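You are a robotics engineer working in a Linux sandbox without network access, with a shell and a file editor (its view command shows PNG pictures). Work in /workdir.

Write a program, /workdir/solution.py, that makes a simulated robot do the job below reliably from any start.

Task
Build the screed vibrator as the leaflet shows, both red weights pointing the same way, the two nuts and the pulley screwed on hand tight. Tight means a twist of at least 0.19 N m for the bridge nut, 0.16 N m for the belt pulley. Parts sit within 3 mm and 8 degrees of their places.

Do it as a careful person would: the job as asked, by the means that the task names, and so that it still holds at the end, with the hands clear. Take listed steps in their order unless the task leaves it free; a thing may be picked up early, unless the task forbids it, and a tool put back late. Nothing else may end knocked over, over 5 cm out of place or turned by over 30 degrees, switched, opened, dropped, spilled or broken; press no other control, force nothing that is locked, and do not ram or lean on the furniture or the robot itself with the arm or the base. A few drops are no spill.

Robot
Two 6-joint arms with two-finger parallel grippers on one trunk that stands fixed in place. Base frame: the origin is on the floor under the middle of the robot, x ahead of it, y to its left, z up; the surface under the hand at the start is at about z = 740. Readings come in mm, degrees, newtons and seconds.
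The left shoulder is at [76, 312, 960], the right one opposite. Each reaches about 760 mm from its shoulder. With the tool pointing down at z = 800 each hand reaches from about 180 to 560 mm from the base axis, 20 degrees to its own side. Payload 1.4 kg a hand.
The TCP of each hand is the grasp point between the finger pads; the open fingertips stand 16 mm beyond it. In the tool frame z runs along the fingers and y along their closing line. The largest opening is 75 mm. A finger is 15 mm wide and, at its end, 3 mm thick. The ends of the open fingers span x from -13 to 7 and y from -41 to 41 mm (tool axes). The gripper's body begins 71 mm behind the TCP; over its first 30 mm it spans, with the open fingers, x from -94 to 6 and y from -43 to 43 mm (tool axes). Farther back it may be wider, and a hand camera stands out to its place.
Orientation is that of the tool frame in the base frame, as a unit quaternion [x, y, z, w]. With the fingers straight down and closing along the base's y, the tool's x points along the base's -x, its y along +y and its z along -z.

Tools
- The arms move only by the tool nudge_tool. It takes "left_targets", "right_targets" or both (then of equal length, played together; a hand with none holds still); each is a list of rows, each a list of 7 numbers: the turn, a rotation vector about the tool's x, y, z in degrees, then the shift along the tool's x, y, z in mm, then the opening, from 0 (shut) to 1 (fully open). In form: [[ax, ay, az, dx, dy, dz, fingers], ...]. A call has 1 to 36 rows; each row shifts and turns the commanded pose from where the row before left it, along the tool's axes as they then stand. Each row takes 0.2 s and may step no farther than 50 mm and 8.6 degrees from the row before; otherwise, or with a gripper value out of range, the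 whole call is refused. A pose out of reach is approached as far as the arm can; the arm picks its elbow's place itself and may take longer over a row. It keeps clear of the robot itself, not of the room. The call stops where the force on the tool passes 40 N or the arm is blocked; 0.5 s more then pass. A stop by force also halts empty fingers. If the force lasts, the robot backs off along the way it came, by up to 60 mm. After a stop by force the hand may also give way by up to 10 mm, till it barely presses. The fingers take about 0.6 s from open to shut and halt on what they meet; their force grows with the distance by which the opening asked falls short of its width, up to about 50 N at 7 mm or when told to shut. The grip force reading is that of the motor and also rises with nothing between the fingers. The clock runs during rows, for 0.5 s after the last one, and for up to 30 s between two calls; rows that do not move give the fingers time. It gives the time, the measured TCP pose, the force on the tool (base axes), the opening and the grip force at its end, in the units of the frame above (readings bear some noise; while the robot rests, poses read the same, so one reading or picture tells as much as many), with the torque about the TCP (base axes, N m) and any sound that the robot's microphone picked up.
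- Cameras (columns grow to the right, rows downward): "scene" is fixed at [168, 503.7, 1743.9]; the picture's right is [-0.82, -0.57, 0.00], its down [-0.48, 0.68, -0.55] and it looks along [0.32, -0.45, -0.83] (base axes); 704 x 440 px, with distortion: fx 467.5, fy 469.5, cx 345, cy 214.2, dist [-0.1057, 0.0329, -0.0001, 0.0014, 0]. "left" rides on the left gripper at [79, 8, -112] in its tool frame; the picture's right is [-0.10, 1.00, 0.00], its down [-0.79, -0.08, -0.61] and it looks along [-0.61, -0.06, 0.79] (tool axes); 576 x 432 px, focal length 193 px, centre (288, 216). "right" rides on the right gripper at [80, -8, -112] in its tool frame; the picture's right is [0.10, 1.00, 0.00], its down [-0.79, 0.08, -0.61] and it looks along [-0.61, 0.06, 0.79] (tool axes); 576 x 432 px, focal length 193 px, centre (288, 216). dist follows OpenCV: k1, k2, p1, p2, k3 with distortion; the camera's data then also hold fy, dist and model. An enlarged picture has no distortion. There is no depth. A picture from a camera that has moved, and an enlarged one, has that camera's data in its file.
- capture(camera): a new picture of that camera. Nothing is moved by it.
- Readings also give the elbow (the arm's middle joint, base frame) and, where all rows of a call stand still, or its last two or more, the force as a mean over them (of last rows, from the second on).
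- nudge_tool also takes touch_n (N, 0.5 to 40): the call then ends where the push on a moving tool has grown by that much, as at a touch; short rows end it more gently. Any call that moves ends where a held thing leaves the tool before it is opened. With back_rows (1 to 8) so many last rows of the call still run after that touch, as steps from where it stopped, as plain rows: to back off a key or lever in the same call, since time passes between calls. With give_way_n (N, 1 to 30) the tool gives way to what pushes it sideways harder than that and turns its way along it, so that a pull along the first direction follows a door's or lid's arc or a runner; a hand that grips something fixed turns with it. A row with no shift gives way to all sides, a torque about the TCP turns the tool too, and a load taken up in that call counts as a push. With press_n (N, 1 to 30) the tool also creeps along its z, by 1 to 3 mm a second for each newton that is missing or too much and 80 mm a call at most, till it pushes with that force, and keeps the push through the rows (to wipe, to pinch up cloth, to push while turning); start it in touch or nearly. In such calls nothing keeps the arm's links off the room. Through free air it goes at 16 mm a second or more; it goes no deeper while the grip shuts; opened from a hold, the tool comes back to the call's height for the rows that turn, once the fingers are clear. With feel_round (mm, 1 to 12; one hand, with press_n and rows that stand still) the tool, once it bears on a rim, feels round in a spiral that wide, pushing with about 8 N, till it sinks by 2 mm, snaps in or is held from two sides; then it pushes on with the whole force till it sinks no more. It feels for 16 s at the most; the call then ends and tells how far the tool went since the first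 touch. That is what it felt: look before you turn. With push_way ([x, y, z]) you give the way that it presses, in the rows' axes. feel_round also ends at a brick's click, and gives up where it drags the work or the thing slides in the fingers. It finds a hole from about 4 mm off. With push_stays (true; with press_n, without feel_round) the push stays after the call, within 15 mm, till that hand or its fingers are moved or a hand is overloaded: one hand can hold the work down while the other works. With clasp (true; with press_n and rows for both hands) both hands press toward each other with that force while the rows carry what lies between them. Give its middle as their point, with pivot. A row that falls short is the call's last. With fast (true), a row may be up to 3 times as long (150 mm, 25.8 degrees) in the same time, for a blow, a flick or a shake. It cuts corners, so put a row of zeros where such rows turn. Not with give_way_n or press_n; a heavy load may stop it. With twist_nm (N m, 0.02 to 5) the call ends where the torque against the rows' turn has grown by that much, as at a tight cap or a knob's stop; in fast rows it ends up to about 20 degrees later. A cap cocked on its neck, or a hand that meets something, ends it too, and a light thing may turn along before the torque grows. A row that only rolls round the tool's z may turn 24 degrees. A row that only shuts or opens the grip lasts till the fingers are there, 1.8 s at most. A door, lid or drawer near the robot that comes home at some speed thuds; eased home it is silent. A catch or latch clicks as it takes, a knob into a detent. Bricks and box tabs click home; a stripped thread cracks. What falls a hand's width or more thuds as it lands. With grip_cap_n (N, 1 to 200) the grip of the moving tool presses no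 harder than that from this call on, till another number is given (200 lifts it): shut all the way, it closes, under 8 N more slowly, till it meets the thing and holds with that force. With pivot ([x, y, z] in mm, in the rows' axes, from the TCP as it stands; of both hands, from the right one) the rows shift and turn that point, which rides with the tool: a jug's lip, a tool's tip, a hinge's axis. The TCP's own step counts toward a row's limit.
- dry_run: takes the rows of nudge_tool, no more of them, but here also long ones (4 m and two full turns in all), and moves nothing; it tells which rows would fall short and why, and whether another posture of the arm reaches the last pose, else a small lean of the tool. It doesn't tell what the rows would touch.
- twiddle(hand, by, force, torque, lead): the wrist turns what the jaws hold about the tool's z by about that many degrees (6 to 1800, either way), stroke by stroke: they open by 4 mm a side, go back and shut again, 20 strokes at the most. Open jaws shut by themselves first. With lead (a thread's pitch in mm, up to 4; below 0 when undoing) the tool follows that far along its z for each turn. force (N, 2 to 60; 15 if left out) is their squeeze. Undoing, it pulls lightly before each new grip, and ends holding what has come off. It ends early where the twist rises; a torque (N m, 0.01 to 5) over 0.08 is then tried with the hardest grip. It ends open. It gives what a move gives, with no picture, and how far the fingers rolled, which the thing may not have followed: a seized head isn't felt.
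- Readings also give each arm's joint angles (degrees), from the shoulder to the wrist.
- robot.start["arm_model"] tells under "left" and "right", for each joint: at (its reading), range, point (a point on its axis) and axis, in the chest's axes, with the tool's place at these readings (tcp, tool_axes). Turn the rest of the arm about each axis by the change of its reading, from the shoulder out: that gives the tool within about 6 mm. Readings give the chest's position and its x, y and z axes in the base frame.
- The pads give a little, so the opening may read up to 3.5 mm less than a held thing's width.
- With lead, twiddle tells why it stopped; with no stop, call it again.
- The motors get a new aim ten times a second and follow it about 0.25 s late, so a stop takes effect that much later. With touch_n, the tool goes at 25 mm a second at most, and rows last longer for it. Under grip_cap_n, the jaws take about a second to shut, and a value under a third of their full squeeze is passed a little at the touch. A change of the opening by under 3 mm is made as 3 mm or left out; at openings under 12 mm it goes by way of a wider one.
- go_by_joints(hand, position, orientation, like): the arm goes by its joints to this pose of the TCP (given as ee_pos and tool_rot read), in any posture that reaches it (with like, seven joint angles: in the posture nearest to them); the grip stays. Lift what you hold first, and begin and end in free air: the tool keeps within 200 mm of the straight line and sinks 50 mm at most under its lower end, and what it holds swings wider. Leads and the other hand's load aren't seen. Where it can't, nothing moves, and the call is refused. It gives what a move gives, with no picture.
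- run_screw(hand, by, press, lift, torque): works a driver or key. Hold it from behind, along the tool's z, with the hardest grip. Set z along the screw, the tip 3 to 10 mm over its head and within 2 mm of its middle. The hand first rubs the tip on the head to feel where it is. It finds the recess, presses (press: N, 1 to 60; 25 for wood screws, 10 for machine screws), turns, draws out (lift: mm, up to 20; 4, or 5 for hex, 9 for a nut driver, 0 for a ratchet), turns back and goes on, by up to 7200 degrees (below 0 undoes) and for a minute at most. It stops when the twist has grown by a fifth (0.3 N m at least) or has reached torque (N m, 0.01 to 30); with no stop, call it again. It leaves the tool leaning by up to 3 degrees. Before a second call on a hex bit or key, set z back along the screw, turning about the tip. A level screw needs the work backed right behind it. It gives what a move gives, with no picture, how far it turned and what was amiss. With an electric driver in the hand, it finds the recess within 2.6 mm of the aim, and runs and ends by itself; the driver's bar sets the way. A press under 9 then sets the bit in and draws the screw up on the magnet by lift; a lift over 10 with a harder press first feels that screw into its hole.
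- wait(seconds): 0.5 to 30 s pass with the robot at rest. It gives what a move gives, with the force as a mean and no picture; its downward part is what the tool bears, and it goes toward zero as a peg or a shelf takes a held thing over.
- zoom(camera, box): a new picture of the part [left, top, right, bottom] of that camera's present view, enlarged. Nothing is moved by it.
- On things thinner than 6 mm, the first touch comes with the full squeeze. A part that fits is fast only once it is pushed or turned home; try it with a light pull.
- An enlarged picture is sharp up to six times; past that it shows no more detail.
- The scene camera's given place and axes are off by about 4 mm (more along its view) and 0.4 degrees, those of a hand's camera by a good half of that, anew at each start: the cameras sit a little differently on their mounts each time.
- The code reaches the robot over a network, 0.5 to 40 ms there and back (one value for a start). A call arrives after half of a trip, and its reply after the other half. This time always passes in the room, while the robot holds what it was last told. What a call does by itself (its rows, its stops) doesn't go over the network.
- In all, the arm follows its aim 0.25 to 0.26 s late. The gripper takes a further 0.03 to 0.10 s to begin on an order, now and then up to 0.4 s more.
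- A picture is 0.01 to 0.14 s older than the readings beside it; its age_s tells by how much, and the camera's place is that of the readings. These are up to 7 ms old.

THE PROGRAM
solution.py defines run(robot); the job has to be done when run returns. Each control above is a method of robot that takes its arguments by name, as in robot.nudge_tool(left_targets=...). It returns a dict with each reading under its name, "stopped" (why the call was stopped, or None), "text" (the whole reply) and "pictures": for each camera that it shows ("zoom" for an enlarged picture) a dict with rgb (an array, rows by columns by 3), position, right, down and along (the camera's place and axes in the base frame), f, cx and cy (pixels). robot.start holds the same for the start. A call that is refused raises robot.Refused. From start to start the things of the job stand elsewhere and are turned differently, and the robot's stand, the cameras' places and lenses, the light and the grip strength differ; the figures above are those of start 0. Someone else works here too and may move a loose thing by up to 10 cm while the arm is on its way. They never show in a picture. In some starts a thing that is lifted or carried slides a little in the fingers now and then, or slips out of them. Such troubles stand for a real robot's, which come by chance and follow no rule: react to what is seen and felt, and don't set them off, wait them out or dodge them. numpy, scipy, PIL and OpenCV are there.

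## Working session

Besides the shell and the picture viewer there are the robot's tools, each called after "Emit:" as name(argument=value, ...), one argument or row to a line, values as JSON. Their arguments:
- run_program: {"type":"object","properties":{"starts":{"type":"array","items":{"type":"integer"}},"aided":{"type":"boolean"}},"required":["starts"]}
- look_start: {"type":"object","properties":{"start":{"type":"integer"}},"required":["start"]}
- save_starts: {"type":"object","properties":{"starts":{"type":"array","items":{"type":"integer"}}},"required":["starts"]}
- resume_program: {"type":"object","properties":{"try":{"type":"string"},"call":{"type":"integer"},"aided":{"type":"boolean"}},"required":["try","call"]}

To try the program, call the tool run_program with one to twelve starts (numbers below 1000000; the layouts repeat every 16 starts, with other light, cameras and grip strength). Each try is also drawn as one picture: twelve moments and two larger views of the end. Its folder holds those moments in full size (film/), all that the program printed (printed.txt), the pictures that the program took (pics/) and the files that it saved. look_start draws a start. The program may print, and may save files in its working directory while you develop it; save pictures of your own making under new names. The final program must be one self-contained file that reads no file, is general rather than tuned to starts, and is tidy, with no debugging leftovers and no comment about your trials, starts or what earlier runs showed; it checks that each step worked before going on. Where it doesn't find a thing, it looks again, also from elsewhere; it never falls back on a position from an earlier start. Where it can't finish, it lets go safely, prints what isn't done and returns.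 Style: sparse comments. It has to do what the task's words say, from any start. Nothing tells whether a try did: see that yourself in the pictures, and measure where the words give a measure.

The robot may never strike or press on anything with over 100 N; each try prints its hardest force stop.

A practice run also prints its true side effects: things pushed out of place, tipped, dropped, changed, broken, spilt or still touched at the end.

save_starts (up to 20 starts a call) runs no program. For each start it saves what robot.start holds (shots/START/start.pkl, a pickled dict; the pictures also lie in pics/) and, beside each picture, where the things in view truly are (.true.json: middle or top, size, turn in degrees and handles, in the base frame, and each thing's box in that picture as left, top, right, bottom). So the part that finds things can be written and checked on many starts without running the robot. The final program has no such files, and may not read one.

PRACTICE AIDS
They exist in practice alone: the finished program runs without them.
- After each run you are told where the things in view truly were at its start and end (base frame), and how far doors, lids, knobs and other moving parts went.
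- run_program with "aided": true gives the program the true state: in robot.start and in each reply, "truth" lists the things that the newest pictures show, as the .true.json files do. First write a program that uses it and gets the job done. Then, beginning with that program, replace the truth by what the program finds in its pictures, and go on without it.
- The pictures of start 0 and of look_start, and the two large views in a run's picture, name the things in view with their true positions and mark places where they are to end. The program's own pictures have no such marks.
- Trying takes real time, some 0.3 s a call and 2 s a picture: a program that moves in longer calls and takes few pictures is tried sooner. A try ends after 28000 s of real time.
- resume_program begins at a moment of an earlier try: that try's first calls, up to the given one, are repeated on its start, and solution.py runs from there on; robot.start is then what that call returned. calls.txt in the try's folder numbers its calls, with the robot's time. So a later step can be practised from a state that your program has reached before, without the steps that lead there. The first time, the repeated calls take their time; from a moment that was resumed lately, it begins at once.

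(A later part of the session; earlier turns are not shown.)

```bash
cd /workdir; for s in 16 18 22 23; do echo == $s; grep -n "sink \|gauge \|PRINT\|press\|^\[[0-9]* [0-9]*s\] shaft\|right" runs/047_start$s/log.txt | grep -v "plan\|stopped" | cut -d: -f2- | grep -v "gauge .* nut\|gauge pulley\|press [0-9.]* " | cut -c1-130 | head -70; done
```

```text
== 16
[107 238s] PRINT c0 107
[167 287s] sink lower bearing 0 4.19 [ 0.18 -0.16  4.88] [ 0.23  0.13 -0.12]
[174 292s] gauge lower bearing 0.75 1.0 [-0.4  -0.38  5.38] [0.11 0.96 0.  ]
[196 312s] gauge lower bearing 0.73 1.0 [-0.86 -0.32  0.42] [-0.22  0.99 -0.  ]
[196 312s] PRINT c1 196
[235 344s] sink shaft 0 -2.84 [ 1.31 -1.49 -1.22] [-0.36 -0.3  -0.06]
[241 349s] shaft 0.8 0.82 [ 0.02  0.19 -0.37] [-0.02 -0.01  1.6 ] top [0.01 0.22] yaw 31.53
[242 352s] gauge shaft 0.77 1.0 [ 0.19  0.04 -0.62] [-0.02 -0.04  1.6 ]
[242 352s] PRINT c2 242
[275 371s] shaft 0.68 0.3 [-1.13  0.76  0.03] [ 2.11  3.35 -1.82] top [ 4.35 -2.82] yaw 31.37
[309 404s] sink lower weight 0 -1.18 [0.44 1.11 0.65] [ 0.19  0.56 -0.21]
[315 409s] shaft 0.78 0.74 [ 0.   -0.   -0.14] [-0.33 -0.54 -0.  ] top [-0.89  0.55] yaw 31.37
[316 410s] gauge lower weight 0.72 0.65 [ 0.11 -1.04  1.27] [ 1.2  -0.08 -0.28]
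[316 410s] PRINT c3 316
[340 426s] shaft 0.71 0.76 [-0.   -0.   -0.06] [-0.4  -0.51 -0.  ] top [-0.85  0.66] yaw 31.37
[362 447s] sink spacer 0 31.61 [ 0.21 -1.78 32.46] [-0.55  0.03 -0.3 ]
[365 450s] sink spacer 3 32.46 [-2.28  2.18 19.95] [0.57 1.26 2.54]
[372 460s] sink spacer -6 -0.94 [ 0.23 -0.39 -0.27] [-0.08  0.61  2.49]
[379 467s] shaft 0.78 0.67 [ 0.   -0.   -0.08] [-0.41 -0.53 -0.  ] top [-0.89  0.67] yaw 31.37
[380 468s] gauge spacer 0.72 0.6 [ 0.82 -0.3  -0.05] [-1.51 -3.25 -0.08]
[380 468s] PRINT c4 380
[448 524s] shaft 0.0 0.0 [ 0.63 -0.31  0.04] [-3. -6.  0.] top [-9.3   4.65] yaw 31.53
[473 549s] sink upper weight 0 18.86 [ 2.19  0.67 19.59] [ 0.8  -0.34  0.13]
[476 553s] sink upper weight 4 19.59 [ 1.72  1.25 19.56] [ 0.82 -0.37  3.56]
[479 559s] sink upper weight -8 19.56 [-0.14 -1.65  1.37] [-0.02  0.58 -4.12]
[486 566s] shaft 0.66 0.47 [-0.    0.    0.04] [-1.82 -3.4  -0.  ] top [-5.63  3.02] yaw 31.42
[487 566s] gauge upper weight 0.47 0.81 [ 0.46 -1.03  1.02] [ 0.8  -0.39  0.29]
[491 568s] gauge upper weight 0.55 0.81 [ 0.3  -0.34  0.48] [ 0.05 -0.64  0.75]
[491 568s] PRINT c5 491
[580 624s] shaft 0.67 0.48 [-0.    0.    0.03] [-1.87 -3.51 -0.  ] top [-5.82  3.1 ] yaw 31.48
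[604 648s] sink upper bearing 0 14.79 [ 4.69  3.4  15.75] [ 1.01 -1.6   0.34]
[610 654s] shaft 0.52 0.3 [-0.   -0.    0.01] [-1.19 -3.88 -0.  ] top [-6.43  1.97] yaw 31.52
[611 655s] gauge upper bearing 0.73 1.0 [ 0.39 -0.13 16.76] [ 3.45 -5.19  0.18]
[643 693s] shaft 0.54 0.18 [-0.    0.    0.01] [-1.35 -3.86 -0.  ] top [-6.4   2.24] yaw 31.56
[644 694s] gauge upper bearing 0.72 0.97 [-0.59  0.   14.05] [-0.23  5.35 -0.27]
[671 728s] shaft 0.57 0.15 [-0.    0.    0.01] [-1.42 -3.89 -0.  ] top [-6.45  2.35] yaw 31.61
[672 729s] gauge upper bearing 0.72 0.96 [-0.91  0.22 13.13] [ 0.    4.57 -0.  ]
[700 762s] shaft 0.64 0.15 [-0.    0.    0.03] [-1.32 -3.79  0.  ] top [-6.28  2.18] yaw 31.65
[701 763s] gauge upper bearing 0.83 0.82 [-0.52  0.25  0.48] [ 0.09 -0.2  -0.  ]
[701 763s] PRINT c6 701
[705 765s] shaft 0.65 0.78 [-0.    0.    0.08] [-1.64 -3.75 -0.  ] top [-6.22  2.73] yaw 31.71
[721 786s] right shaft [7.24 0.86 0.  ] 3.2 [-8.4  1.2  9.5]
[727 796s] shaft 0.69 0.74 [ 0.    0.   -0.07] [-0.38 -0.92 -0.  ] top [-1.53  0.63] yaw 31.71
[758 826s] PRINT bridge: the bridge cannot be fitted as it sits in the fingers
[783 857s] shaft 0.71 0.78 [ 0.    0.   -0.04] [-0.37 -0.98 -0.  ] top [-1.62  0.62] yaw 31.71
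[800 879s] right shaft [1.83 0.31 0.  ] 2.69 [-8.6  1.3  8.6]
[807 888s] shaft 0.67 0.76 [ 0.    0.   -0.11] [-0.17 -0.47 -0.  ] top [-0.78  0.29] yaw 31.72
[855 939s] sink bridge 0 -1.15 [-0.13  0.45  0.66] [-0.31  0.25 -0.28]
[862 944s] shaft 0.82 0.21 [ 0.    0.   -0.07] [ 0.31 -0.64 -0.  ] top [-1.05 -0.52] yaw 31.71
[863 945s] gauge bridge 0.98 0.84 [0.09 0.14 0.44] [-0.06  0.07 -0.17]
[863 945s] PRINT c7 863
[911 982s] sink first nut 0 11.18 [-0.59  0.06 12.4 ] [-0.05 -0.54 -0.29]
[1110 1270s] PRINT c8 1110
[1146 1309s] sink second nut 0 11.55 [ 0.19  0.02 11.93] [0.35 0.08 0.31]
[1327 1539s] PRINT c9 1327
[1409 1621s] sink pulley 0 4.34 [-0.51 -0.03  5.39] [-0.33  0.4  -0.42]
[1602 1943s] PRINT c10 1602
[1603 1946s] PRINT time 1946
== 18
[105 232s] PRINT c0 105
[136 267s] sink lower bearing 0 2.44 [0.8  1.08 2.63] [ 0.44 -0.46  0.19]
[142 272s] gauge lower bearing 0.81 1.0 [ 0.02 -0.39  3.58] [-0.73  0.22 -0.  ]
[165 296s] gauge lower bearing 0.81 1.0 [ 0.02 -0.41 -0.05] [-0.62  0.34  0.  ]
[165 296s] PRINT c1 165
[231 341s] sink shaft 0 -1.66 [ 0.62 -1.24 -0.7 ] [-0.37 -0.26 -0.06]
[237 346s] shaft 0.82 0.87 [ 0.35 -0.99 -0.23] [-0.73 -0.43  0.26] top [-0.36  0.22] yaw 36.23
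[238 347s] gauge shaft 0.8 1.0 [ 0.02 -0.44 -0.94] [-0.03 -0.05 -0.08]
[238 347s] PRINT c2 238
[244 357s] PRINT lower weight: the weight is not where it was
[273 380s] PRINT lower weight: the weight slipped out
[321 413s] shaft 0.68 0.3 [-0.9   0.37 -0.  ] [ 0.91  1.29 -0.81] top [ 1.22 -1.16] yaw 35.34
[343 440s] sink lower weight 0 -1.39 [ 0.4   1.92 -0.18] [-0.24  0.51 -0.08]
[349 446s] shaft 0.52 0.73 [0.   0.01 0.03] [-2.77 -3.17  0.  ] top [-5.24  4.59] yaw 35.42
[350 447s] gauge lower weight 0.6 0.66 [-0.8   0.04  0.59] [0.24 0.82 2.77]
[350 447s] PRINT c3 350
[379 466s] shaft 0.47 0.73 [0.   0.   0.01] [-2.93 -3.52  0.  ] top [-5.83  4.86] yaw 35.52
[393 481s] sink spacer 0 32.61 [ 6.97  0.51 33.22] [ 0.04 -1.51 -0.03]
[396 485s] sink spacer 3 33.22 [ 7.43  1.42 33.5 ] [ 0.21 -1.65  2.55]
[399 489s] sink spacer -6 33.5 [ 6.72 -0.06 33.43] [-0.14 -1.77 -3.72]
[402 494s] sink spacer 6 33.43 [ 6.89  1.07 33.55] [ 0.04 -1.93  1.8 ]
[409 502s] shaft 0.54 0.75 [0.   0.   0.01] [-1.59 -2.04  0.  ] top [-3.39  2.64] yaw 35.55
[429 523s] sink spacer 0 32.09 [ 4.12  0.01 32.75] [ 0.02 -1.02 -0.06]
[432 527s] sink spacer 3 32.75 [ 4.04  0.43 33.07] [-0.02 -1.07  2.53]
[435 530s] sink spacer -6 33.07 [ 3.46 -0.66 32.89] [-0.01 -1.39 -3.67]
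[438 535s] sink spacer 6 32.89 [ 3.95  0.65 32.8 ] [ 0.14 -1.56  1.93]
[444 543s] shaft 0.61 0.73 [ 0.    0.   -0.04] [-0.68 -0.52  0.01] top [-0.86  1.13] yaw 35.56
[467 570s] sink spacer 0 -1.96 [ 0.42  0.17 -0.3 ] [ 0.12 -0.47 -0.1 ]
[474 577s] shaft 0.62 0.67 [ 0.    0.   -0.04] [-0.58 -0.47  0.  ] top [-0.78  0.97] yaw 35.56
[475 577s] gauge spacer 0.71 0.67 [-0.04  0.4   0.  ] [ 0.5  -0.71  0.  ]
[475 577s] PRINT c4 475
[551 634s] shaft 0.74 0.05 [ 0.  0. -0.] [-0.18  0.09  0.  ] top [0.14 0.3 ] yaw 35.56
[577 665s] sink upper weight 0 -1.36 [ 0.07  0.67 -0.41] [ 0.27  0.42 -0.13]
[584 672s] shaft 0.7 0.46 [0.   0.   0.03] [-2.06 -2.95  0.  ] top [-4.88  3.42] yaw 35.62
[585 672s] gauge upper weight 0.56 0.82 [-0.04 -0.57  1.05] [ 0.92 -0.07 -0.15]
[585 672s] PRINT c5 585
[623 696s] shaft 0.71 0.4 [0.   0.   0.01] [-2.08 -3.15  0.  ] top [-5.23  3.44] yaw 35.68
[646 721s] sink upper bearing 0 15.22 [ 5.38  4.21 15.79] [ 1.17 -1.46  0.3 ]
[652 727s] shaft 0.47 0.29 [ 0. -0. -0.] [-1.86 -2.96  0.  ] top [-4.9   3.08] yaw 35.73
[653 728s] gauge upper bearing 0.81 1.0 [-0.4   0.04 17.5 ] [ 3.88 -4.55 -0.24]
[673 759s] shaft 0.58 0.2 [-0.    0.    0.04] [-1.96 -3.07 -0.  ] top [-5.08  3.25] yaw 35.78
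[674 760s] gauge upper bearing 0.84 0.82 [-0.08  0.12  0.07] [ 0.29 -0.15  0.  ]
[674 760s] PRINT c6 674
[678 763s] shaft 0.75 0.82 [-0.    0.    0.07] [-2.15 -2.9   0.  ] top [-4.8   3.56] yaw 35.83
[696 790s] right shaft [6.42 0.02 0.  ] 2.08 [-8.7 -0.4 10.5]
[703 801s] shaft 0.78 0.79 [0.   0.   0.02] [-1.98 -2.86 -0.  ] top [-4.74  3.28] yaw 35.88
[725 828s] right shaft [6.19 0.23 0.  ] 1.75 [-7.  -0.5 10.3]
[731 839s] shaft 0.75 0.79 [-0.    0.    0.03] [-2.01 -2.91  0.  ] top [-4.82  3.33] yaw 35.93
[759 857s] PRINT bridge: the bridge is not in the fingers
[770 866s] shaft 0.76 0.84 [-0.    0.    0.11] [-2.07 -2.89 -0.  ] top [-4.8   3.44] yaw 35.99
[787 893s] right shaft [6.33 0.15 0.  ] 4.27 [-14.1   0.6   9.2]
[793 901s] shaft 0.82 0.79 [ 0.   -0.   -0.07] [-1.22 -1.66  0.  ] top [-2.75  2.03] yaw 36.0
[810 927s] right shaft [3.67 0.04 0.  ] 3.97 [-9.3 -0.6  8.7]
[816 938s] shaft 0.79 0.77 [ 0.   -0.   -0.11] [-0.21 -0.22 -0.  ] top [-0.37  0.34] yaw 36.0
[900 1010s] sink bridge 0 -0.48 [-0.17 -1.06  0.57] [-0.26  0.03  0.19]
[906 1015s] shaft 0.72 0.22 [ 0. -0.  0.] [-0.47 -0.08  0.  ] top [-0.14  0.79] yaw 36.01
[907 1016s] gauge bridge 0.9 0.88 [0.07 0.43 0.59] [-0.1   0.02 -0.05]
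[907 1016s] PRINT c7 907
[947 1060s] sink first nut 0 11.21 [-0.02 -0.59 11.87] [-0.69 -0.48 -0.6 ]
[1155 1301s] PRINT c8 1155
[1201 1341s] sink second nut 0 10.62 [-0.44 -0.01 11.25] [-0.47  0.09 -0.35]
[1387 1566s] PRINT c9 1387
[1435 1615s] sink pulley 0 4.69 [0.19 0.13 5.48] [-0.41 -0.54 -0.13]
[1630 1993s] PRINT c10 1630
[1631 1995s] PRINT time 1995
== 22
[188 308s] PRINT c0 188
[247 346s] sink lower bearing 0 3.56 [-0.19 -0.64  4.32] [-0.17 -0.01 -0.11]
[255 352s] gauge lower bearing 0.81 1.0 [ 0.11 -0.03  4.19] [-0.48 -0.03  0.  ]
[277 372s] gauge lower bearing 0.79 1.0 [-0.38 -0.9   0.72] [-0.94  0.4   0.  ]
[277 372s] PRINT c1 277
[408 472s] sink shaft 0 -1.85 [-0.52  0.32 -1.  ] [-0.1  -0.11 -0.19]
[414 477s] shaft 0.8 0.84 [ 0.13  0.41 -0.3 ] [ 0.05 -0.01  1.64] top [0.11 0.33] yaw -154.54
[415 478s] gauge shaft 0.79 1.0 [-0.48  0.46 -0.79] [ 0.09  0.1  -1.19]
[415 478s] PRINT c2 415
[451 505s] shaft 0.7 0.29 [ 0.81 -0.3   0.  ] [-1.14 -1.88  0.98] top [-2.32  1.56] yaw -154.72
[483 539s] sink lower weight 0 -1.2 [-0.38  0.96 -0.21] [ 0.16 -0.43  0.46]
[489 546s] shaft 0.68 0.73 [0.   0.01 0.02] [ 1.34  3.71 -0.01] top [ 6.15 -2.21] yaw -154.69
[490 546s] gauge lower weight 0.52 0.65 [-0.46 -1.07  1.53] [ 1.14  0.77 -0.54]
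[490 546s] PRINT c3 490
[519 566s] shaft 0.61 0.76 [0.   0.   0.03] [ 1.46  4.1  -0.  ] top [ 6.8  -2.41] yaw -154.64
[548 593s] sink spacer 0 32.64 [ 4.04  4.29 33.4 ] [ 1.52 -0.28 -0.06]
[551 596s] sink spacer 3 33.4 [ 3.12  4.22 33.54] [ 1.53 -0.17  2.68]
[554 599s] sink spacer -6 33.54 [ 3.89  2.96 33.41] [ 1.24 -0.33 -3.07]
[557 603s] sink spacer 6 33.41 [ 2.51  3.18 33.72] [1.37 0.1  2.69]
[563 610s] shaft 0.68 0.75 [ 0.    0.   -0.01] [ 0.39  1.23 -0.01] top [ 2.04 -0.64] yaw -154.64
[589 637s] sink spacer 0 -1.08 [ 0.48  0.3  -0.04] [ 0.44 -0.05  0.11]
[596 643s] shaft 0.77 0.67 [ 0.    0.   -0.03] [ 0.4   1.22 -0.01] top [ 2.03 -0.66] yaw -154.64
[597 644s] gauge spacer 0.66 0.72 [-0.45 -0.55  0.9 ] [ 0.38 -0.31 -0.  ]
[597 644s] PRINT c4 597
[623 661s] shaft 0.0 0.0 [ 0. -0. -0.] [ 3.69 -0.26 -0.07] top [-0.43 -6.11] yaw -154.72
[641 681s] sink upper weight 0 18.91 [-0.32  1.83 20.06] [0.5  0.06 0.11]
[644 684s] sink upper weight 4 20.06 [-1.23  1.18 19.47] [ 0.49 -0.09  3.87]
[648 690s] sink upper weight -8 19.47 [ 0.28  1.55 20.05] [ 0.44 -0.24 -3.67]
[651 696s] sink upper weight 13 20.05 [-1.53  0.83 19.7 ] [ 0.3  -0.54  9.03]
[654 704s] sink upper weight -18 19.7 [ 0.4  -1.12  0.22] [-0.75 -1.14 -8.67]
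[661 712s] shaft 0.64 0.47 [ 0.   -0.    0.03] [ 1.72  3.63 -0.  ] top [ 6.01 -2.85] yaw -154.59
[662 713s] gauge upper weight 0.6 0.81 [ 0.67 -0.33  0.58] [-0.11 -1.13  0.96]
[662 713s] PRINT c5 662
[700 741s] shaft 0.7 0.47 [ 0.   -0.    0.04] [ 1.57  3.66 -0.  ] top [ 6.07 -2.6 ] yaw -154.54
[720 763s] sink upper bearing 0 21.19 [ 6.99  3.18 21.5 ] [ 0.7  -1.76  0.73]
[723 768s] sink upper bearing 3 21.5 [ 6.93  3.55 21.51] [ 0.51 -1.7   3.35]
[726 772s] sink upper bearing -6 21.51 [ 6.76  2.49 21.61] [ 0.91 -1.88 -2.07]
[729 777s] sink upper bearing 6 21.61 [ 5.58  3.34 21.5 ] [ 0.73 -1.39  3.73]
[735 784s] shaft 0.72 0.48 [ 0.   -0.    0.05] [ 1.51  2.91 -0.  ] top [ 4.82 -2.51] yaw -154.5
[753 804s] sink upper bearing 0 20.58 [ 6.01  2.99 21.54] [ 0.66 -1.8   0.58]
[756 809s] sink upper bearing 3 21.54 [ 5.96  3.48 21.39] [ 0.32 -1.83  3.37]
[759 814s] sink upper bearing -6 21.39 [ 6.78  3.11 21.32] [ 0.62 -2.09 -2.16]
[762 819s] sink upper bearing 6 21.32 [ 6.29  3.8  21.04] [ 0.41 -1.87  3.45]
[769 827s] shaft 0.73 0.47 [ 0.   -0.    0.06] [ 1.72  2.52 -0.  ] top [ 4.17 -2.86] yaw -154.47
[783 844s] sink upper bearing 0 16.27 [ 4.19  2.33 16.76] [ 0.28 -1.62  0.68]
[789 851s] shaft 0.55 0.31 [0.   0.   0.01] [ 0.85  2.6  -0.  ] top [ 4.32 -1.41] yaw -154.45
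[790 852s] gauge upper bearing 0.81 0.99 [-0.76 -0.21 18.13] [ 1.86 -5.69  0.1 ]
[815 890s] shaft 0.69 0.18 [ 0.   -0.    0.02] [ 1.76  2.68 -0.  ] top [ 4.45 -2.92] yaw -154.41
[816 891s] gauge upper bearing 0.72 0.97 [ 0.15 -0.44 14.25] [-5.45  1.68 -0.09]
[842 926s] shaft 0.7 0.21 [ 0.   -0.    0.02] [ 1.49  2.86 -0.  ] top [ 4.74 -2.46] yaw -154.37
[843 927s] gauge upper bearing 0.79 0.82 [ 0.56  0.27 -0.51] [ 0.51 -0.46  0.  ]
[843 927s] PRINT c6 843
[847 930s] shaft 0.69 0.83 [0.   0.   0.09] [1.17 2.98 0.  ] top [ 4.94 -1.94] yaw -154.34
[865 953s] right shaft [5.69 0.36 0.  ] 2.49 [-8.7 -1.7  9. ]
[872 961s] shaft 0.72 0.8 [-0.    0.   -0.03] [ 0.77  1.06 -0.  ] top [ 1.76 -1.28] yaw -154.33
[892 987s] right shaft [ 2.29 -0.44  0.  ] 2.51 [-16.   -3.2   7.4]
[898 999s] shaft 0.76 0.79 [-0.    0.   -0.01] [0.67 0.98 0.  ] top [ 1.62 -1.1 ] yaw -154.33
[1005 1090s] sink bridge 0 -0.46 [0.32 0.74 0.75] [ 0.6   0.19 -0.03]
[1011 1097s] shaft 0.75 0.23 [-0.    0.   -0.04] [-0.18  0.25 -0.  ] top [0.42 0.3 ] yaw -154.33
[1012 1098s] gauge bridge 0.97 0.83 [0.05 0.59 0.62] [ 0.07 -0.02 -0.21]
[1012 1098s] PRINT c7 1012
[1050 1116s] PRINT first nut: the fingers did not get around the nut
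[1100 1152s] sink first nut 0 10.55 [ 0.1   0.55 11.33] [ 0.39 -0.97 -0.73]
[1291 1393s] PRINT c8 1291
[1397 1480s] sink second nut 0 11.2 [-0.02 -0.1  11.66] [ 0.3  -1.42  0.26]
[1593 1740s] PRINT c9 1593
[1632 1783s] sink pulley 0 4.24 [0.42 0.36 5.21] [-1.23 -0.26 -0.08]
[1836 2224s] PRINT c10 1836
[1837 2228s] PRINT time 2228
== 23
[107 214s] PRINT c0 107
[160 257s] sink lower bearing 0 4.47 [-0.22 -0.08  5.12] [-0.18 -0.21 -0.14]
[166 262s] gauge lower bearing 0.82 1.0 [-0.05 -0.14  4.68] [0.02 0.04 0.  ]
[188 282s] gauge lower bearing 0.81 1.0 [-0.42  0.48 -0.18] [0.3  0.41 0.  ]
[188 282s] PRINT c1 188
[233 318s] sink shaft 0 -1.86 [ 0.66 -0.91 -1.01] [-0.18 -0.19 -0.01]
[239 324s] shaft 0.93 0.84 [ 0.58 -1.07 -0.27] [-0.91 -0.41  0.32] top [-0.11  0.44] yaw 30.17
[240 325s] gauge shaft 0.86 1.0 [ 0.05 -0.05 -0.69] [-0.06  0.01  0.19]
[240 325s] PRINT c2 240
[297 367s] shaft 0.73 0.29 [-1.44  0.72 -0.  ] [ 0.93  2.19 -0.13] top [ 2.19 -0.82] yaw 30.24
[325 401s] sink lower weight 0 -2.3 [-0.42  1.79  0.02] [-0.19  0.07  0.6 ]
[332 408s] shaft 0.66 0.72 [-0.   -0.    0.01] [-1.82 -3.95 -0.01] top [-6.55  3.  ] yaw 30.3
[333 409s] gauge lower weight 0.52 0.65 [-0.54 -1.06  1.48] [ 1.02  0.19 -0.58]
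[333 409s] PRINT c3 333
[367 436s] shaft 0.68 0.73 [-0.    0.    0.06] [-1.72 -4.12 -0.01] top [-6.83  2.84] yaw 30.36
[382 451s] sink spacer 0 33.08 [ 0.15 -5.53 33.96] [-1.66 -0.22  0.09]
[385 454s] sink spacer 3 33.96 [ 0.91 -5.51 34.01] [-1.72  0.04  3.  ]
[388 458s] sink spacer -6 34.01 [-0.63 -4.98 34.03] [-1.75  0.02 -3.1 ]
[391 462s] sink spacer 6 34.03 [ 0.64 -3.9  33.89] [-1.63 -0.06  2.46]
[398 469s] shaft 0.76 0.72 [-0.   -0.01  0.02] [-0.92 -2.37 -0.01] top [-3.93  1.52] yaw 30.37
[418 491s] sink spacer 0 -0.91 [ 0.39 -1.59  0.31] [-0.26 -0.42  0.2 ]
[425 497s] shaft 0.66 0.66 [ 0.   -0.   -0.12] [ 0.49 -0.73 -0.  ] top [-1.21 -0.82] yaw 30.36
[426 498s] gauge spacer 0.81 0.6 [-0.03 -0.48  0.07] [-0.75 -0.31  0.  ]
[426 498s] PRINT c4 426
[491 552s] shaft 0.54 0.11 [-0. -0. -0.] [ 0.58 -0.42 -0.  ] top [-0.69 -0.96] yaw 30.36
[513 577s] sink upper weight 0 18.81 [ 1.    1.27 19.9 ] [ 1.24  0.18 -0.08]
[516 581s] sink upper weight 4 19.9 [ 0.47  1.54 19.82] [ 1.07 -0.23  3.46]
[519 587s] sink upper weight -8 19.82 [-1.49 -3.3   4.36] [ 0.18  0.47 -3.97]
[525 599s] sink upper weight 13 -0.65 [-0.39 -0.92 -0.24] [ 1.16 -0.08 -3.9 ]
[532 606s] shaft 0.71 0.46 [-0.    0.    0.04] [-1.42 -3.29 -0.  ] top [-5.45  2.35] yaw 30.4
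[533 606s] gauge upper weight 0.54 0.83 [-0.02 -1.    1.68] [ 0.57 -0.18  0.48]
[533 606s] PRINT c5 533
[581 635s] shaft 0.69 0.43 [-0.   -0.    0.03] [-1.45 -3.43  0.  ] top [-5.69  2.41] yaw 30.45
[598 654s] sink upper bearing 0 15.47 [ 4.14  4.27 16.5 ] [ 1.28 -1.75  0.1 ]
[605 660s] shaft 0.42 0.27 [-0.   -0.    0.01] [-1.21 -2.93 -0.  ] top [-4.85  2.  ] yaw 30.48
[606 661s] gauge upper bearing 0.76 1.0 [ 0.15  0.14 17.19] [ 4.36 -4.11  0.23]
[634 696s] shaft 0.57 0.24 [-0.    0.    0.04] [-1.29 -2.83 -0.  ] top [-4.69  2.14] yaw 30.51
[635 697s] gauge upper bearing 0.84 0.82 [-0.41  0.11  0.56] [ 0.58  0.03 -0.  ]
[635 697s] PRINT c6 635
[641 700s] shaft 0.77 0.77 [-0.    0.    0.07] [-1.36 -2.83  0.  ] top [-4.7   2.26] yaw 30.54
[658 723s] right shaft [5.58 0.36 0.  ] 17.44 [-10.6   4.5   3.6]
[665 733s] shaft 0.72 0.69 [-0.    0.    0.07] [-1.39 -2.26  0.  ] top [-3.74  2.31] yaw 30.57
[678 753s] right shaft [ 4.72 -0.19  0.  ] 16.0 [-4.7  1.9  4. ]
[685 764s] shaft 0.78 0.59 [ 0.    0.   -0.11] [-0.3  -0.62  0.  ] top [-1.03  0.49] yaw 30.57
[730 807s] sink bridge 0 18.88 [-0.24  0.35 12.7 ] [0.01 0.05 0.79]
[737 822s] sink bridge 0.6 -1.17 [ 0.24 -0.33  0.46] [-0.29 -0.78  0.95]
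[743 829s] shaft 0.79 0.2 [ 0.    0.   -0.08] [ 0.27 -0.41 -0.  ] top [-0.68 -0.45] yaw 30.57
[744 830s] gauge bridge 0.98 0.84 [ 0.44 -0.29  0.49] [-0.29 -0.11 -1.31]
[744 830s] PRINT c7 744
[822 900s] sink first nut 0 9.44 [-0.15 -0.24 11.48] [ 1.08  0.01 -0.5 ]
[1018 1145s] PRINT c8 1018
[1068 1180s] sink second nut 0 14.15 [ 0.21 -1.59 15.23] [-1.41  0.16  0.19]
[1071 1183s] sink second nut 3 15.23 [ 0.3  -1.58 15.22] [-1.74 -0.11  2.74]
[1074 1186s] sink second nut -6 15.22 [-0.63 -1.39 15.19] [-1.76 -0.65 -2.92]
[1077 1189s] sink second nut 6 15.19 [-0.17 -0.88 15.21] [-1.95 -0.87  2.67]
[1098 1209s] sink second nut 0 11.61 [-0.91  1.12 12.48] [-0.53 -0.13 -0.37]
[1278 1440s] PRINT c9 1278
[1384 1528s] sink pulley 0 4.78 [0.34 0.36 5.68] [-0.6   0.5  -0.59]
[1598 1913s] PRINT c10 1598
[1599 1916s] PRINT time 1916
```

```bash
cd /workdir; for s in 17 20; do echo == $s; grep "gauge shaft\|gauge lower" runs/047_start$s/log.txt | awk 'NR<=5||NR%5==0' | cut -c1-130; done; for s in 21 31; do echo == $s; tail -12 runs/047_start$s/log.txt | cut -c1-170; done; cat dev/t11.py dev/off.py dev/trk.py dev/t18.py
```

```text
== 17
[153 272s] gauge lower bearing 0.8 1.0 [ 0.03 -0.03 -0.24] [-0.22  0.4  -0.  ]
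[176 294s] gauge lower bearing 0.8 1.0 [ 0.05 -0.09 -0.32] [-0.2   0.36  0.  ]
[305 392s] gauge shaft 0.81 1.0 [0.15 0.2  6.16] [0.55 0.23 0.85]
[308 394s] gauge shaft 0.8 1.0 [-0.24  0.96  4.96] [0.42 0.07 0.28]
[311 396s] gauge shaft 0.8 1.0 [-0.24  0.96  4.97] [0.44 0.05 0.39]
[333 410s] gauge shaft 0.83 1.0 [-0.06  0.49  5.55] [ 0.35  0.22 -0.61]
[355 424s] gauge shaft 0.88 1.0 [-0.02  0.52  5.52] [ 0.29  0.16 -0.37]
[370 434s] gauge shaft 0.88 1.0 [-0.02  0.51  5.5 ] [ 0.26  0.15 -0.5 ]
[393 450s] gauge shaft 0.85 1.0 [0.01 0.49 5.76] [0.41 0.15 0.48]
[415 464s] gauge shaft 0.84 1.0 [-0.    0.5   5.51] [ 0.39  0.2  -0.63]
[436 478s] gauge shaft 0.83 1.0 [0.03 0.52 5.56] [ 0.36  0.23 -0.42]
[459 492s] gauge shaft 0.85 1.0 [-0.05  0.85  5.53] [0.38 0.06 0.32]
[481 506s] gauge shaft 0.86 1.0 [0.   0.5  5.56] [ 0.38  0.2  -0.5 ]
[496 517s] gauge shaft 0.85 1.0 [-0.01  0.49  5.53] [ 0.36  0.19 -0.49]
== 20
[164 257s] gauge lower bearing 0.82 1.0 [-0.37  0.05  0.29] [-0.14  0.74 -0.  ]
[193 282s] gauge lower bearing 0.81 1.0 [-0.36  0.12  0.31] [-0.11  0.81 -0.  ]
[314 375s] gauge shaft 0.85 1.0 [0.88 0.31 4.63] [-0.4  -0.79  0.02]
[317 377s] gauge shaft 0.85 1.0 [0.9  0.26 4.52] [-0.38 -0.78  0.09]
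[320 380s] gauge shaft 0.83 1.0 [0.89 0.32 4.45] [-0.38 -0.74  0.04]
[341 394s] gauge shaft 0.86 1.0 [0.94 0.3  4.29] [-0.44 -0.72 -1.95]
[363 410s] gauge shaft 0.85 1.0 [0.91 0.35 4.11] [-0.46 -0.7   1.59]
[378 420s] gauge shaft 0.86 1.0 [0.92 0.32 4.22] [-0.46 -0.74 -1.25]
[399 435s] gauge shaft 0.87 1.0 [0.92 0.3  4.36] [-0.42 -0.76  0.58]
[420 450s] gauge shaft 0.87 1.0 [0.93 0.33 4.25] [-0.44 -0.76 -1.45]
[441 463s] gauge shaft 0.87 1.0 [0.91 0.31 4.41] [-0.45 -0.75  0.4 ]
[462 477s] gauge shaft 0.86 1.0 [0.55 0.29 4.75] [-0.48 -0.78 -1.41]
[483 492s] gauge shaft 0.86 1.0 [0.92 0.35 4.41] [-0.41 -0.82  0.32]
[498 503s] gauge shaft 0.85 1.0 [0.92 0.38 4.34] [-0.38 -0.83  0.69]
== 21
[762 805s] orient 0.86 0.72 [-0.12  0.09  0.06] [ 0.01 -0.02  0.01]
[762 805s] aim [0.25 0.04 1.35] [-0.12  0.02  0.06]
[763 805s] held nut 0.85 0.99 [2.44 4.42 5.21] [-26.56  15.9   -0.55] 23.0
[763 805s] PRINT first nut: the nut cannot be fitted as it sits in the fingers
[765 808s] PRINT first nut: there is no place to put the nut down
[767 811s] PRINT first nut: there is no place to put the nut down
[769 813s] PRINT first nut: there is no place to put the nut down
[771 816s] PRINT first nut: there is no place to put the nut down
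[773 818s] PRINT first nut: there is no place to put the nut down
[775 821s] PRINT first nut: there is no place to put the nut down
[775 821s] PRINT GAVE UP the first nut could not be fitted
[778 828s] PRINT time 828
== 31
[1015 1105s] held nut 0.86 0.78 [-0.09  0.15  0.06] [ 0.17  0.25 -0.13] 23.1
[1018 1108s] orient 0.86 0.74 [0.19 0.66 0.29] [-0.02  0.    0.1 ]
[1018 1108s] aim [-0.19 -0.31 -0.05] [-0.22 -0.07  0.15]
[1019 1108s] held nut 1.0 0.99 [ 2.36 -4.06  3.31] [26.76 15.21 -0.13] 23.0
[1019 1108s] PRINT second nut: the nut cannot be fitted as it sits in the fingers
[1021 1111s] PRINT second nut: there is no place to put the nut down
[1023 1114s] PRINT second nut: there is no place to put the nut down
[1025 1116s] PRINT second nut: there is no place to put the nut down
[1027 1119s] PRINT second nut: there is no place to put the nut down
[1029 1121s] PRINT second nut: there is no place to put the nut down
[1029 1121s] PRINT GAVE UP the second nut could not be fitted
[1032 1126s] PRINT time 1126
from t10 import *
import sys
from multiprocessing import Pool
def sim(s):
    b=restore(None,RUN[s]); A=Assembly(b); out=f'{s:2} '; t0=time.time()
    if s==15: b.parts.append(Part(SPACER,shift(39,542,b.level)))
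    for st in A.stages:
        out+=' | '
        try:
            for _ in range(6):
                t=time.time(); part,plan=A.handler.choose(st.kind.name,lambda p:A.finishes(st,p))
                out+=f'{plan.hand.name[0]}{plan.action[0]}{"" if part.kind.name==st.kind.name else part.kind.name}{plan.score:.0f}'+(f'/{plan.stroke}' if plan.stroke else '')+(f'({time.time()-t:.0f}s)' if time.time()-t>6 else '')+' '
                part.pose=plan.goal
                if part.kind is LYING_SHAFT and lean_of(plan.goal)>45: part.kind,part.pose=SHAFT,upright(part.pose@LAID_DOWN)
                if plan.action=='fit': part.state='fitted'; st.part=part; break
            else: out+='LOOP'; break
            if st.kind is BEARING:
                top=apply(part.pose,(0,0,12+(16 if st.rides else 5))); p=Planner(b,part).pressing(top,max(25,b.height_to_clear(shift(*top))),28,PRESS_JAWS); out+=f'p{p.score:.0f}' if p else 'pNONE'
        except Trouble as e: out+=str(e); break
    return out+f' {time.time()-t0:.0f}s'
if __name__=='__main__':
    with Pool(2) as p:
        for o in p.imap(sim,[int(a) for a in sys.argv[1:]] or range(16)): print(o,flush=True)
import sys;sys.path.insert(0,'/workdir/dev')
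from lib import *
from PIL import Image
_c={}
def calls(run):
    if run not in _c: _c[run]=pickle.load(open(f'/workdir/runs/{run}/log.pkl','rb'))
    return _c[run]
def pic(run,i):
    """picture of the i-th (0-based) logged call"""
    p=list(calls(run)[i][2]['pictures'].values())[0]
    for f in sorted(glob.glob(f'/workdir/runs/{run}/pics/*.json')):
        if 'true' in f: continue
        d=json.load(open(f))
        if np.allclose(d['position'],p['position']) and abs(d['f']-p['f'])<.01 and abs(d['cx']-p['cx'])<.01 and abs(d.get('age_s',0)-p.get('age_s',0))<1e-4:
            d['rgb']=np.array(Image.open(f[:-5]+'.png').convert('RGB')); return d
def view_at(b,run,i):
    n,k,d=calls(run)[i]; h=[h for h in b.hands if h.name==k['camera']][0]; h.note(d); return h,h.view_of(pic(run,i))
from off import *
import re
def track(run):
    """per call after c0: (index, name, hand, command joints, reading joints, args, reply)"""
    C=calls(run); b=restore(None,f'/workdir/runs/{run}/c0.pkl'); n0=int(re.search(r'c0 (\d+)',open(f'/workdir/runs/{run}/log.txt').read()).group(1))
    P=lambda d,h: frame(Rotation.from_quat(d[h+'_tool_rot']).as_matrix(),d[h+'_ee_pos'])
    cmd={h.name:h.command for h in b.hands}; out=[]; h='left'
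    for i,(n,k,d) in enumerate(C):
        if i<n0 or n=='zoom': continue
        if n=='nudge_tool': h='left' if 'left_targets' in k else 'right'
        for r in k.get(h+'_targets',[]): cmd[h]=cmd[h]@frame(rot(r[:3]),r[3:6])
        if d.get('stopped'): cmd[h]=P(d,h)
        out.append((i+1,n,h,inverse(SIDE[h],cmd[h]),inverse(SIDE[h],P(d,h)),k,d))
    return out
if __name__=='__main__':
    prev=None
    for i,n,h,c,r,k,d in track(sys.argv[1]):
        if int(sys.argv[2])<=i<=int(sys.argv[3]):
            if n!='wait' or abs(r-prev).max()>.05: print(i,n[:4],len(k.get(h+'_targets',[])),'dq',(r-prev).round(2),'lead',(c-r).round(2),d[h+'_ft_force'])
        prev=r
from trk import *
run,a,b=sys.argv[1],int(sys.argv[2]),int(sys.argv[3]); T0=None
for i,n,h,c,r,k,d in track(run):
    if a<=i<=b:
        T,Tc=forward(SIDE[h],r),forward(SIDE[h],c)
        if T0 is None: T0,Tc0=T,Tc
        print(i,n[:4],(T-T0)[:3,3].round(1),rotvec(T@inv(T0)).round(1),'cmd',(Tc-Tc0)[:3,3].round(1),rotvec(Tc@inv(Tc0)).round(1))
```

```bash
cd /workdir; for s in 24 25 27 29 31 21; do echo == $s; awk '/PRINT c6/,/PRINT c7/' runs/047_start$s/log.txt | grep "sink \|gauge \|PRINT\|\] shaft\|right shaft" | cut -c1-140; done
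```

```text
== 24
[807 849s] PRINT c6 807
[811 852s] shaft 0.75 0.75 [-0.01 -0.    0.16] [ 2.24 -3.58  0.  ] top [-5.93 -3.72] yaw -30.12
[828 874s] right shaft [7.51 0.1  0.  ] 9.53 [-8.8 -3.5  8.8]
[834 882s] shaft 0.62 0.76 [-0.02 -0.01  0.21] [ 3.21 -4.38 -0.  ] top [-7.27 -5.33] yaw -30.25
[851 900s] right shaft [9.64 0.81 0.  ] 6.49 [-4.1 -0.2 12.9]
[857 910s] shaft 0.74 0.75 [ 0.    0.   -0.15] [ 0.94 -1.42  0.  ] top [-2.35 -1.56] yaw -30.26
[924 963s] sink bridge 0 8.68 [ 0.13 -0.41  9.21] [ 0.43  0.67 -0.34]
[927 968s] sink bridge 0.6 9.21 [ 0.16 -0.55  9.12] [ 0.31  0.54 -0.18]
[930 973s] sink bridge -1.2 9.12 [ 0.14 -0.02  9.17] [ 0.22  0.51 -0.73]
[933 977s] sink bridge 1.2 9.17 [ 0.21 -0.65  9.12] [ 0.27  0.54 -0.08]
[940 986s] shaft 0.88 0.09 [ 0.    0.   -0.03] [ 0.68 -0.27  0.  ] top [-0.44 -1.13] yaw -30.26
[941 987s] gauge bridge 0.98 0.88 [-0.06 -0.18  0.51] [0.06 0.03 0.03]
[941 987s] PRINT c7 941
== 25
[929 1088s] PRINT c6 929
[933 1091s] shaft 0.8 0.81 [ 0.   -0.   -0.04] [ 0.25 -0.24 -0.  ] top [-0.4  -0.41] yaw 24.19
[982 1128s] PRINT bridge: there is no room to take the bridge
[989 1133s] shaft 0.76 0.81 [-0.   -0.   -0.07] [ 0.24 -0.24 -0.  ] top [-0.4 -0.4] yaw 24.19
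[1015 1154s] PRINT bridge: there is no room to take the bridge
[1022 1159s] shaft 0.75 0.81 [-0.   -0.   -0.08] [ 0.23 -0.23 -0.  ] top [-0.39 -0.38] yaw 24.19
[1130 1256s] sink bridge 0 -0.43 [-0.31 -0.43  0.45] [-0.45 -0.6  -0.12]
[1136 1263s] shaft 0.71 0.24 [-0.    0.   -0.05] [ 0.36 -0.32 -0.  ] top [-0.54 -0.59] yaw 24.19
[1137 1263s] gauge bridge 0.99 0.83 [-0.05 -0.47  0.52] [-0.22 -0.08 -0.02]
[1137 1264s] PRINT c7 1137
== 27
[547 598s] PRINT c6 547
[551 601s] shaft 0.73 0.83 [-0.    0.    0.07] [-1.3  -3.81  0.  ] top [-6.32  2.15] yaw 36.93
[568 620s] right shaft [6.83 2.17 0.  ] 2.8 [-8.8 -0.3  8.1]
[574 630s] shaft 0.75 0.78 [0.   0.   0.01] [-0.28 -0.93 -0.  ] top [-1.55  0.46] yaw 36.93
[674 722s] sink bridge 0 -1.5 [0.51 0.47 0.95] [ 0.78 -0.23  0.06]
[680 728s] shaft 0.75 0.25 [-0.   -0.   -0.01] [-0.14 -0.27 -0.  ] top [-0.45  0.24] yaw 36.93
[681 728s] gauge bridge 0.89 0.82 [0.45 0.08 0.86] [-0.    0.15 -0.06]
[681 728s] PRINT c7 681
== 29
[799 914s] PRINT c6 799
[803 916s] shaft 0.69 0.8 [-0.   -0.    0.07] [ 2.32 -3.52  0.  ] top [-5.84 -3.85] yaw -30.51
[828 941s] right shaft [7.49 0.54 0.  ] 13.58 [ 0.1 -0.4  2.1]
[834 951s] shaft 0.63 0.79 [ 0.    0.   -0.04] [ 0.79 -0.73  0.  ] top [-1.21 -1.31] yaw -30.52
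[863 978s] right shaft [1.82 0.59 0.  ] -9.17 [-2.9  0.1  8.3]
[869 986s] shaft 0.63 0.76 [ 0.   -0.   -0.07] [ 0.56 -0.45  0.  ] top [-0.75 -0.92] yaw -30.52
[930 1051s] sink bridge 0 0.06 [-0.39  0.7   0.51] [ 0.64  0.53 -0.05]
[936 1057s] shaft 0.71 0.24 [-0.    0.   -0.01] [ 0.44  0.03 -0.  ] top [ 0.05 -0.73] yaw -30.52
[937 1058s] gauge bridge 0.97 0.82 [0.04 0.49 0.7 ] [ 0.33  0.08 -0.11]
[937 1058s] PRINT c7 937
== 31
[583 618s] PRINT c6 583
[587 621s] shaft 0.73 0.83 [-0.01 -0.    0.1 ] [ 1.83 -3.48  0.  ] top [-5.77 -3.04] yaw -23.45
[605 640s] right shaft [4.55 5.32 0.  ] 2.29 [-4.4 -6.  11.7]
[611 649s] shaft 0.72 0.79 [-0.01 -0.    0.15] [ 1.81 -3.42  0.  ] top [-5.67 -3.01] yaw -23.5
[629 671s] right shaft [4.47 5.24 0.  ] 2.65 [-7.6 -7.2 11.3]
[635 679s] shaft 0.72 0.8 [-0.01 -0.    0.18] [ 1.77 -3.42  0.  ] top [-5.67 -2.94] yaw -23.55
[706 741s] sink bridge 0 8.84 [-0.06 -0.32  9.98] [-0.63 -0.02 -0.03]
[709 746s] sink bridge 0.6 9.98 [-0.11 -0.24  9.8 ] [-0.63 -0.06 -0.06]
[712 751s] sink bridge -1.2 9.8 [-0.45 -0.66  9.71] [-0.66  0.09 -0.44]
[715 756s] sink bridge 1.2 9.71 [-0.13 -0.34  9.63] [-0.53  0.04  0.1 ]
[721 764s] shaft 0.77 0.16 [-0. -0.  0.] [-0.05 -0.44 -0.  ] top [-0.73  0.08] yaw -23.55
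[722 764s] gauge bridge 0.99 0.82 [ 0.05 -0.08  0.78] [-0.11 -0.13  0.12]
[722 764s] PRINT c7 722
== 21
[499 582s] PRINT c6 499
[504 585s] shaft 0.69 0.81 [-0.   -0.   -0.09] [-0.12 -0.27  0.  ] top [-0.45  0.19] yaw -89.54
[572 639s] sink bridge 0 -0.1 [-0.49 -0.58  0.34] [ 0.29 -0.36 -0.09]
[578 644s] shaft 0.72 0.26 [ 0.    0.   -0.04] [-0.25 -0.34  0.  ] top [-0.56  0.42] yaw -89.54
[579 645s] gauge bridge 0.98 0.8 [ 0.05 -0.62  0.74] [-0.03 -0.19  0.11]
[579 645s] PRINT c7 579
```

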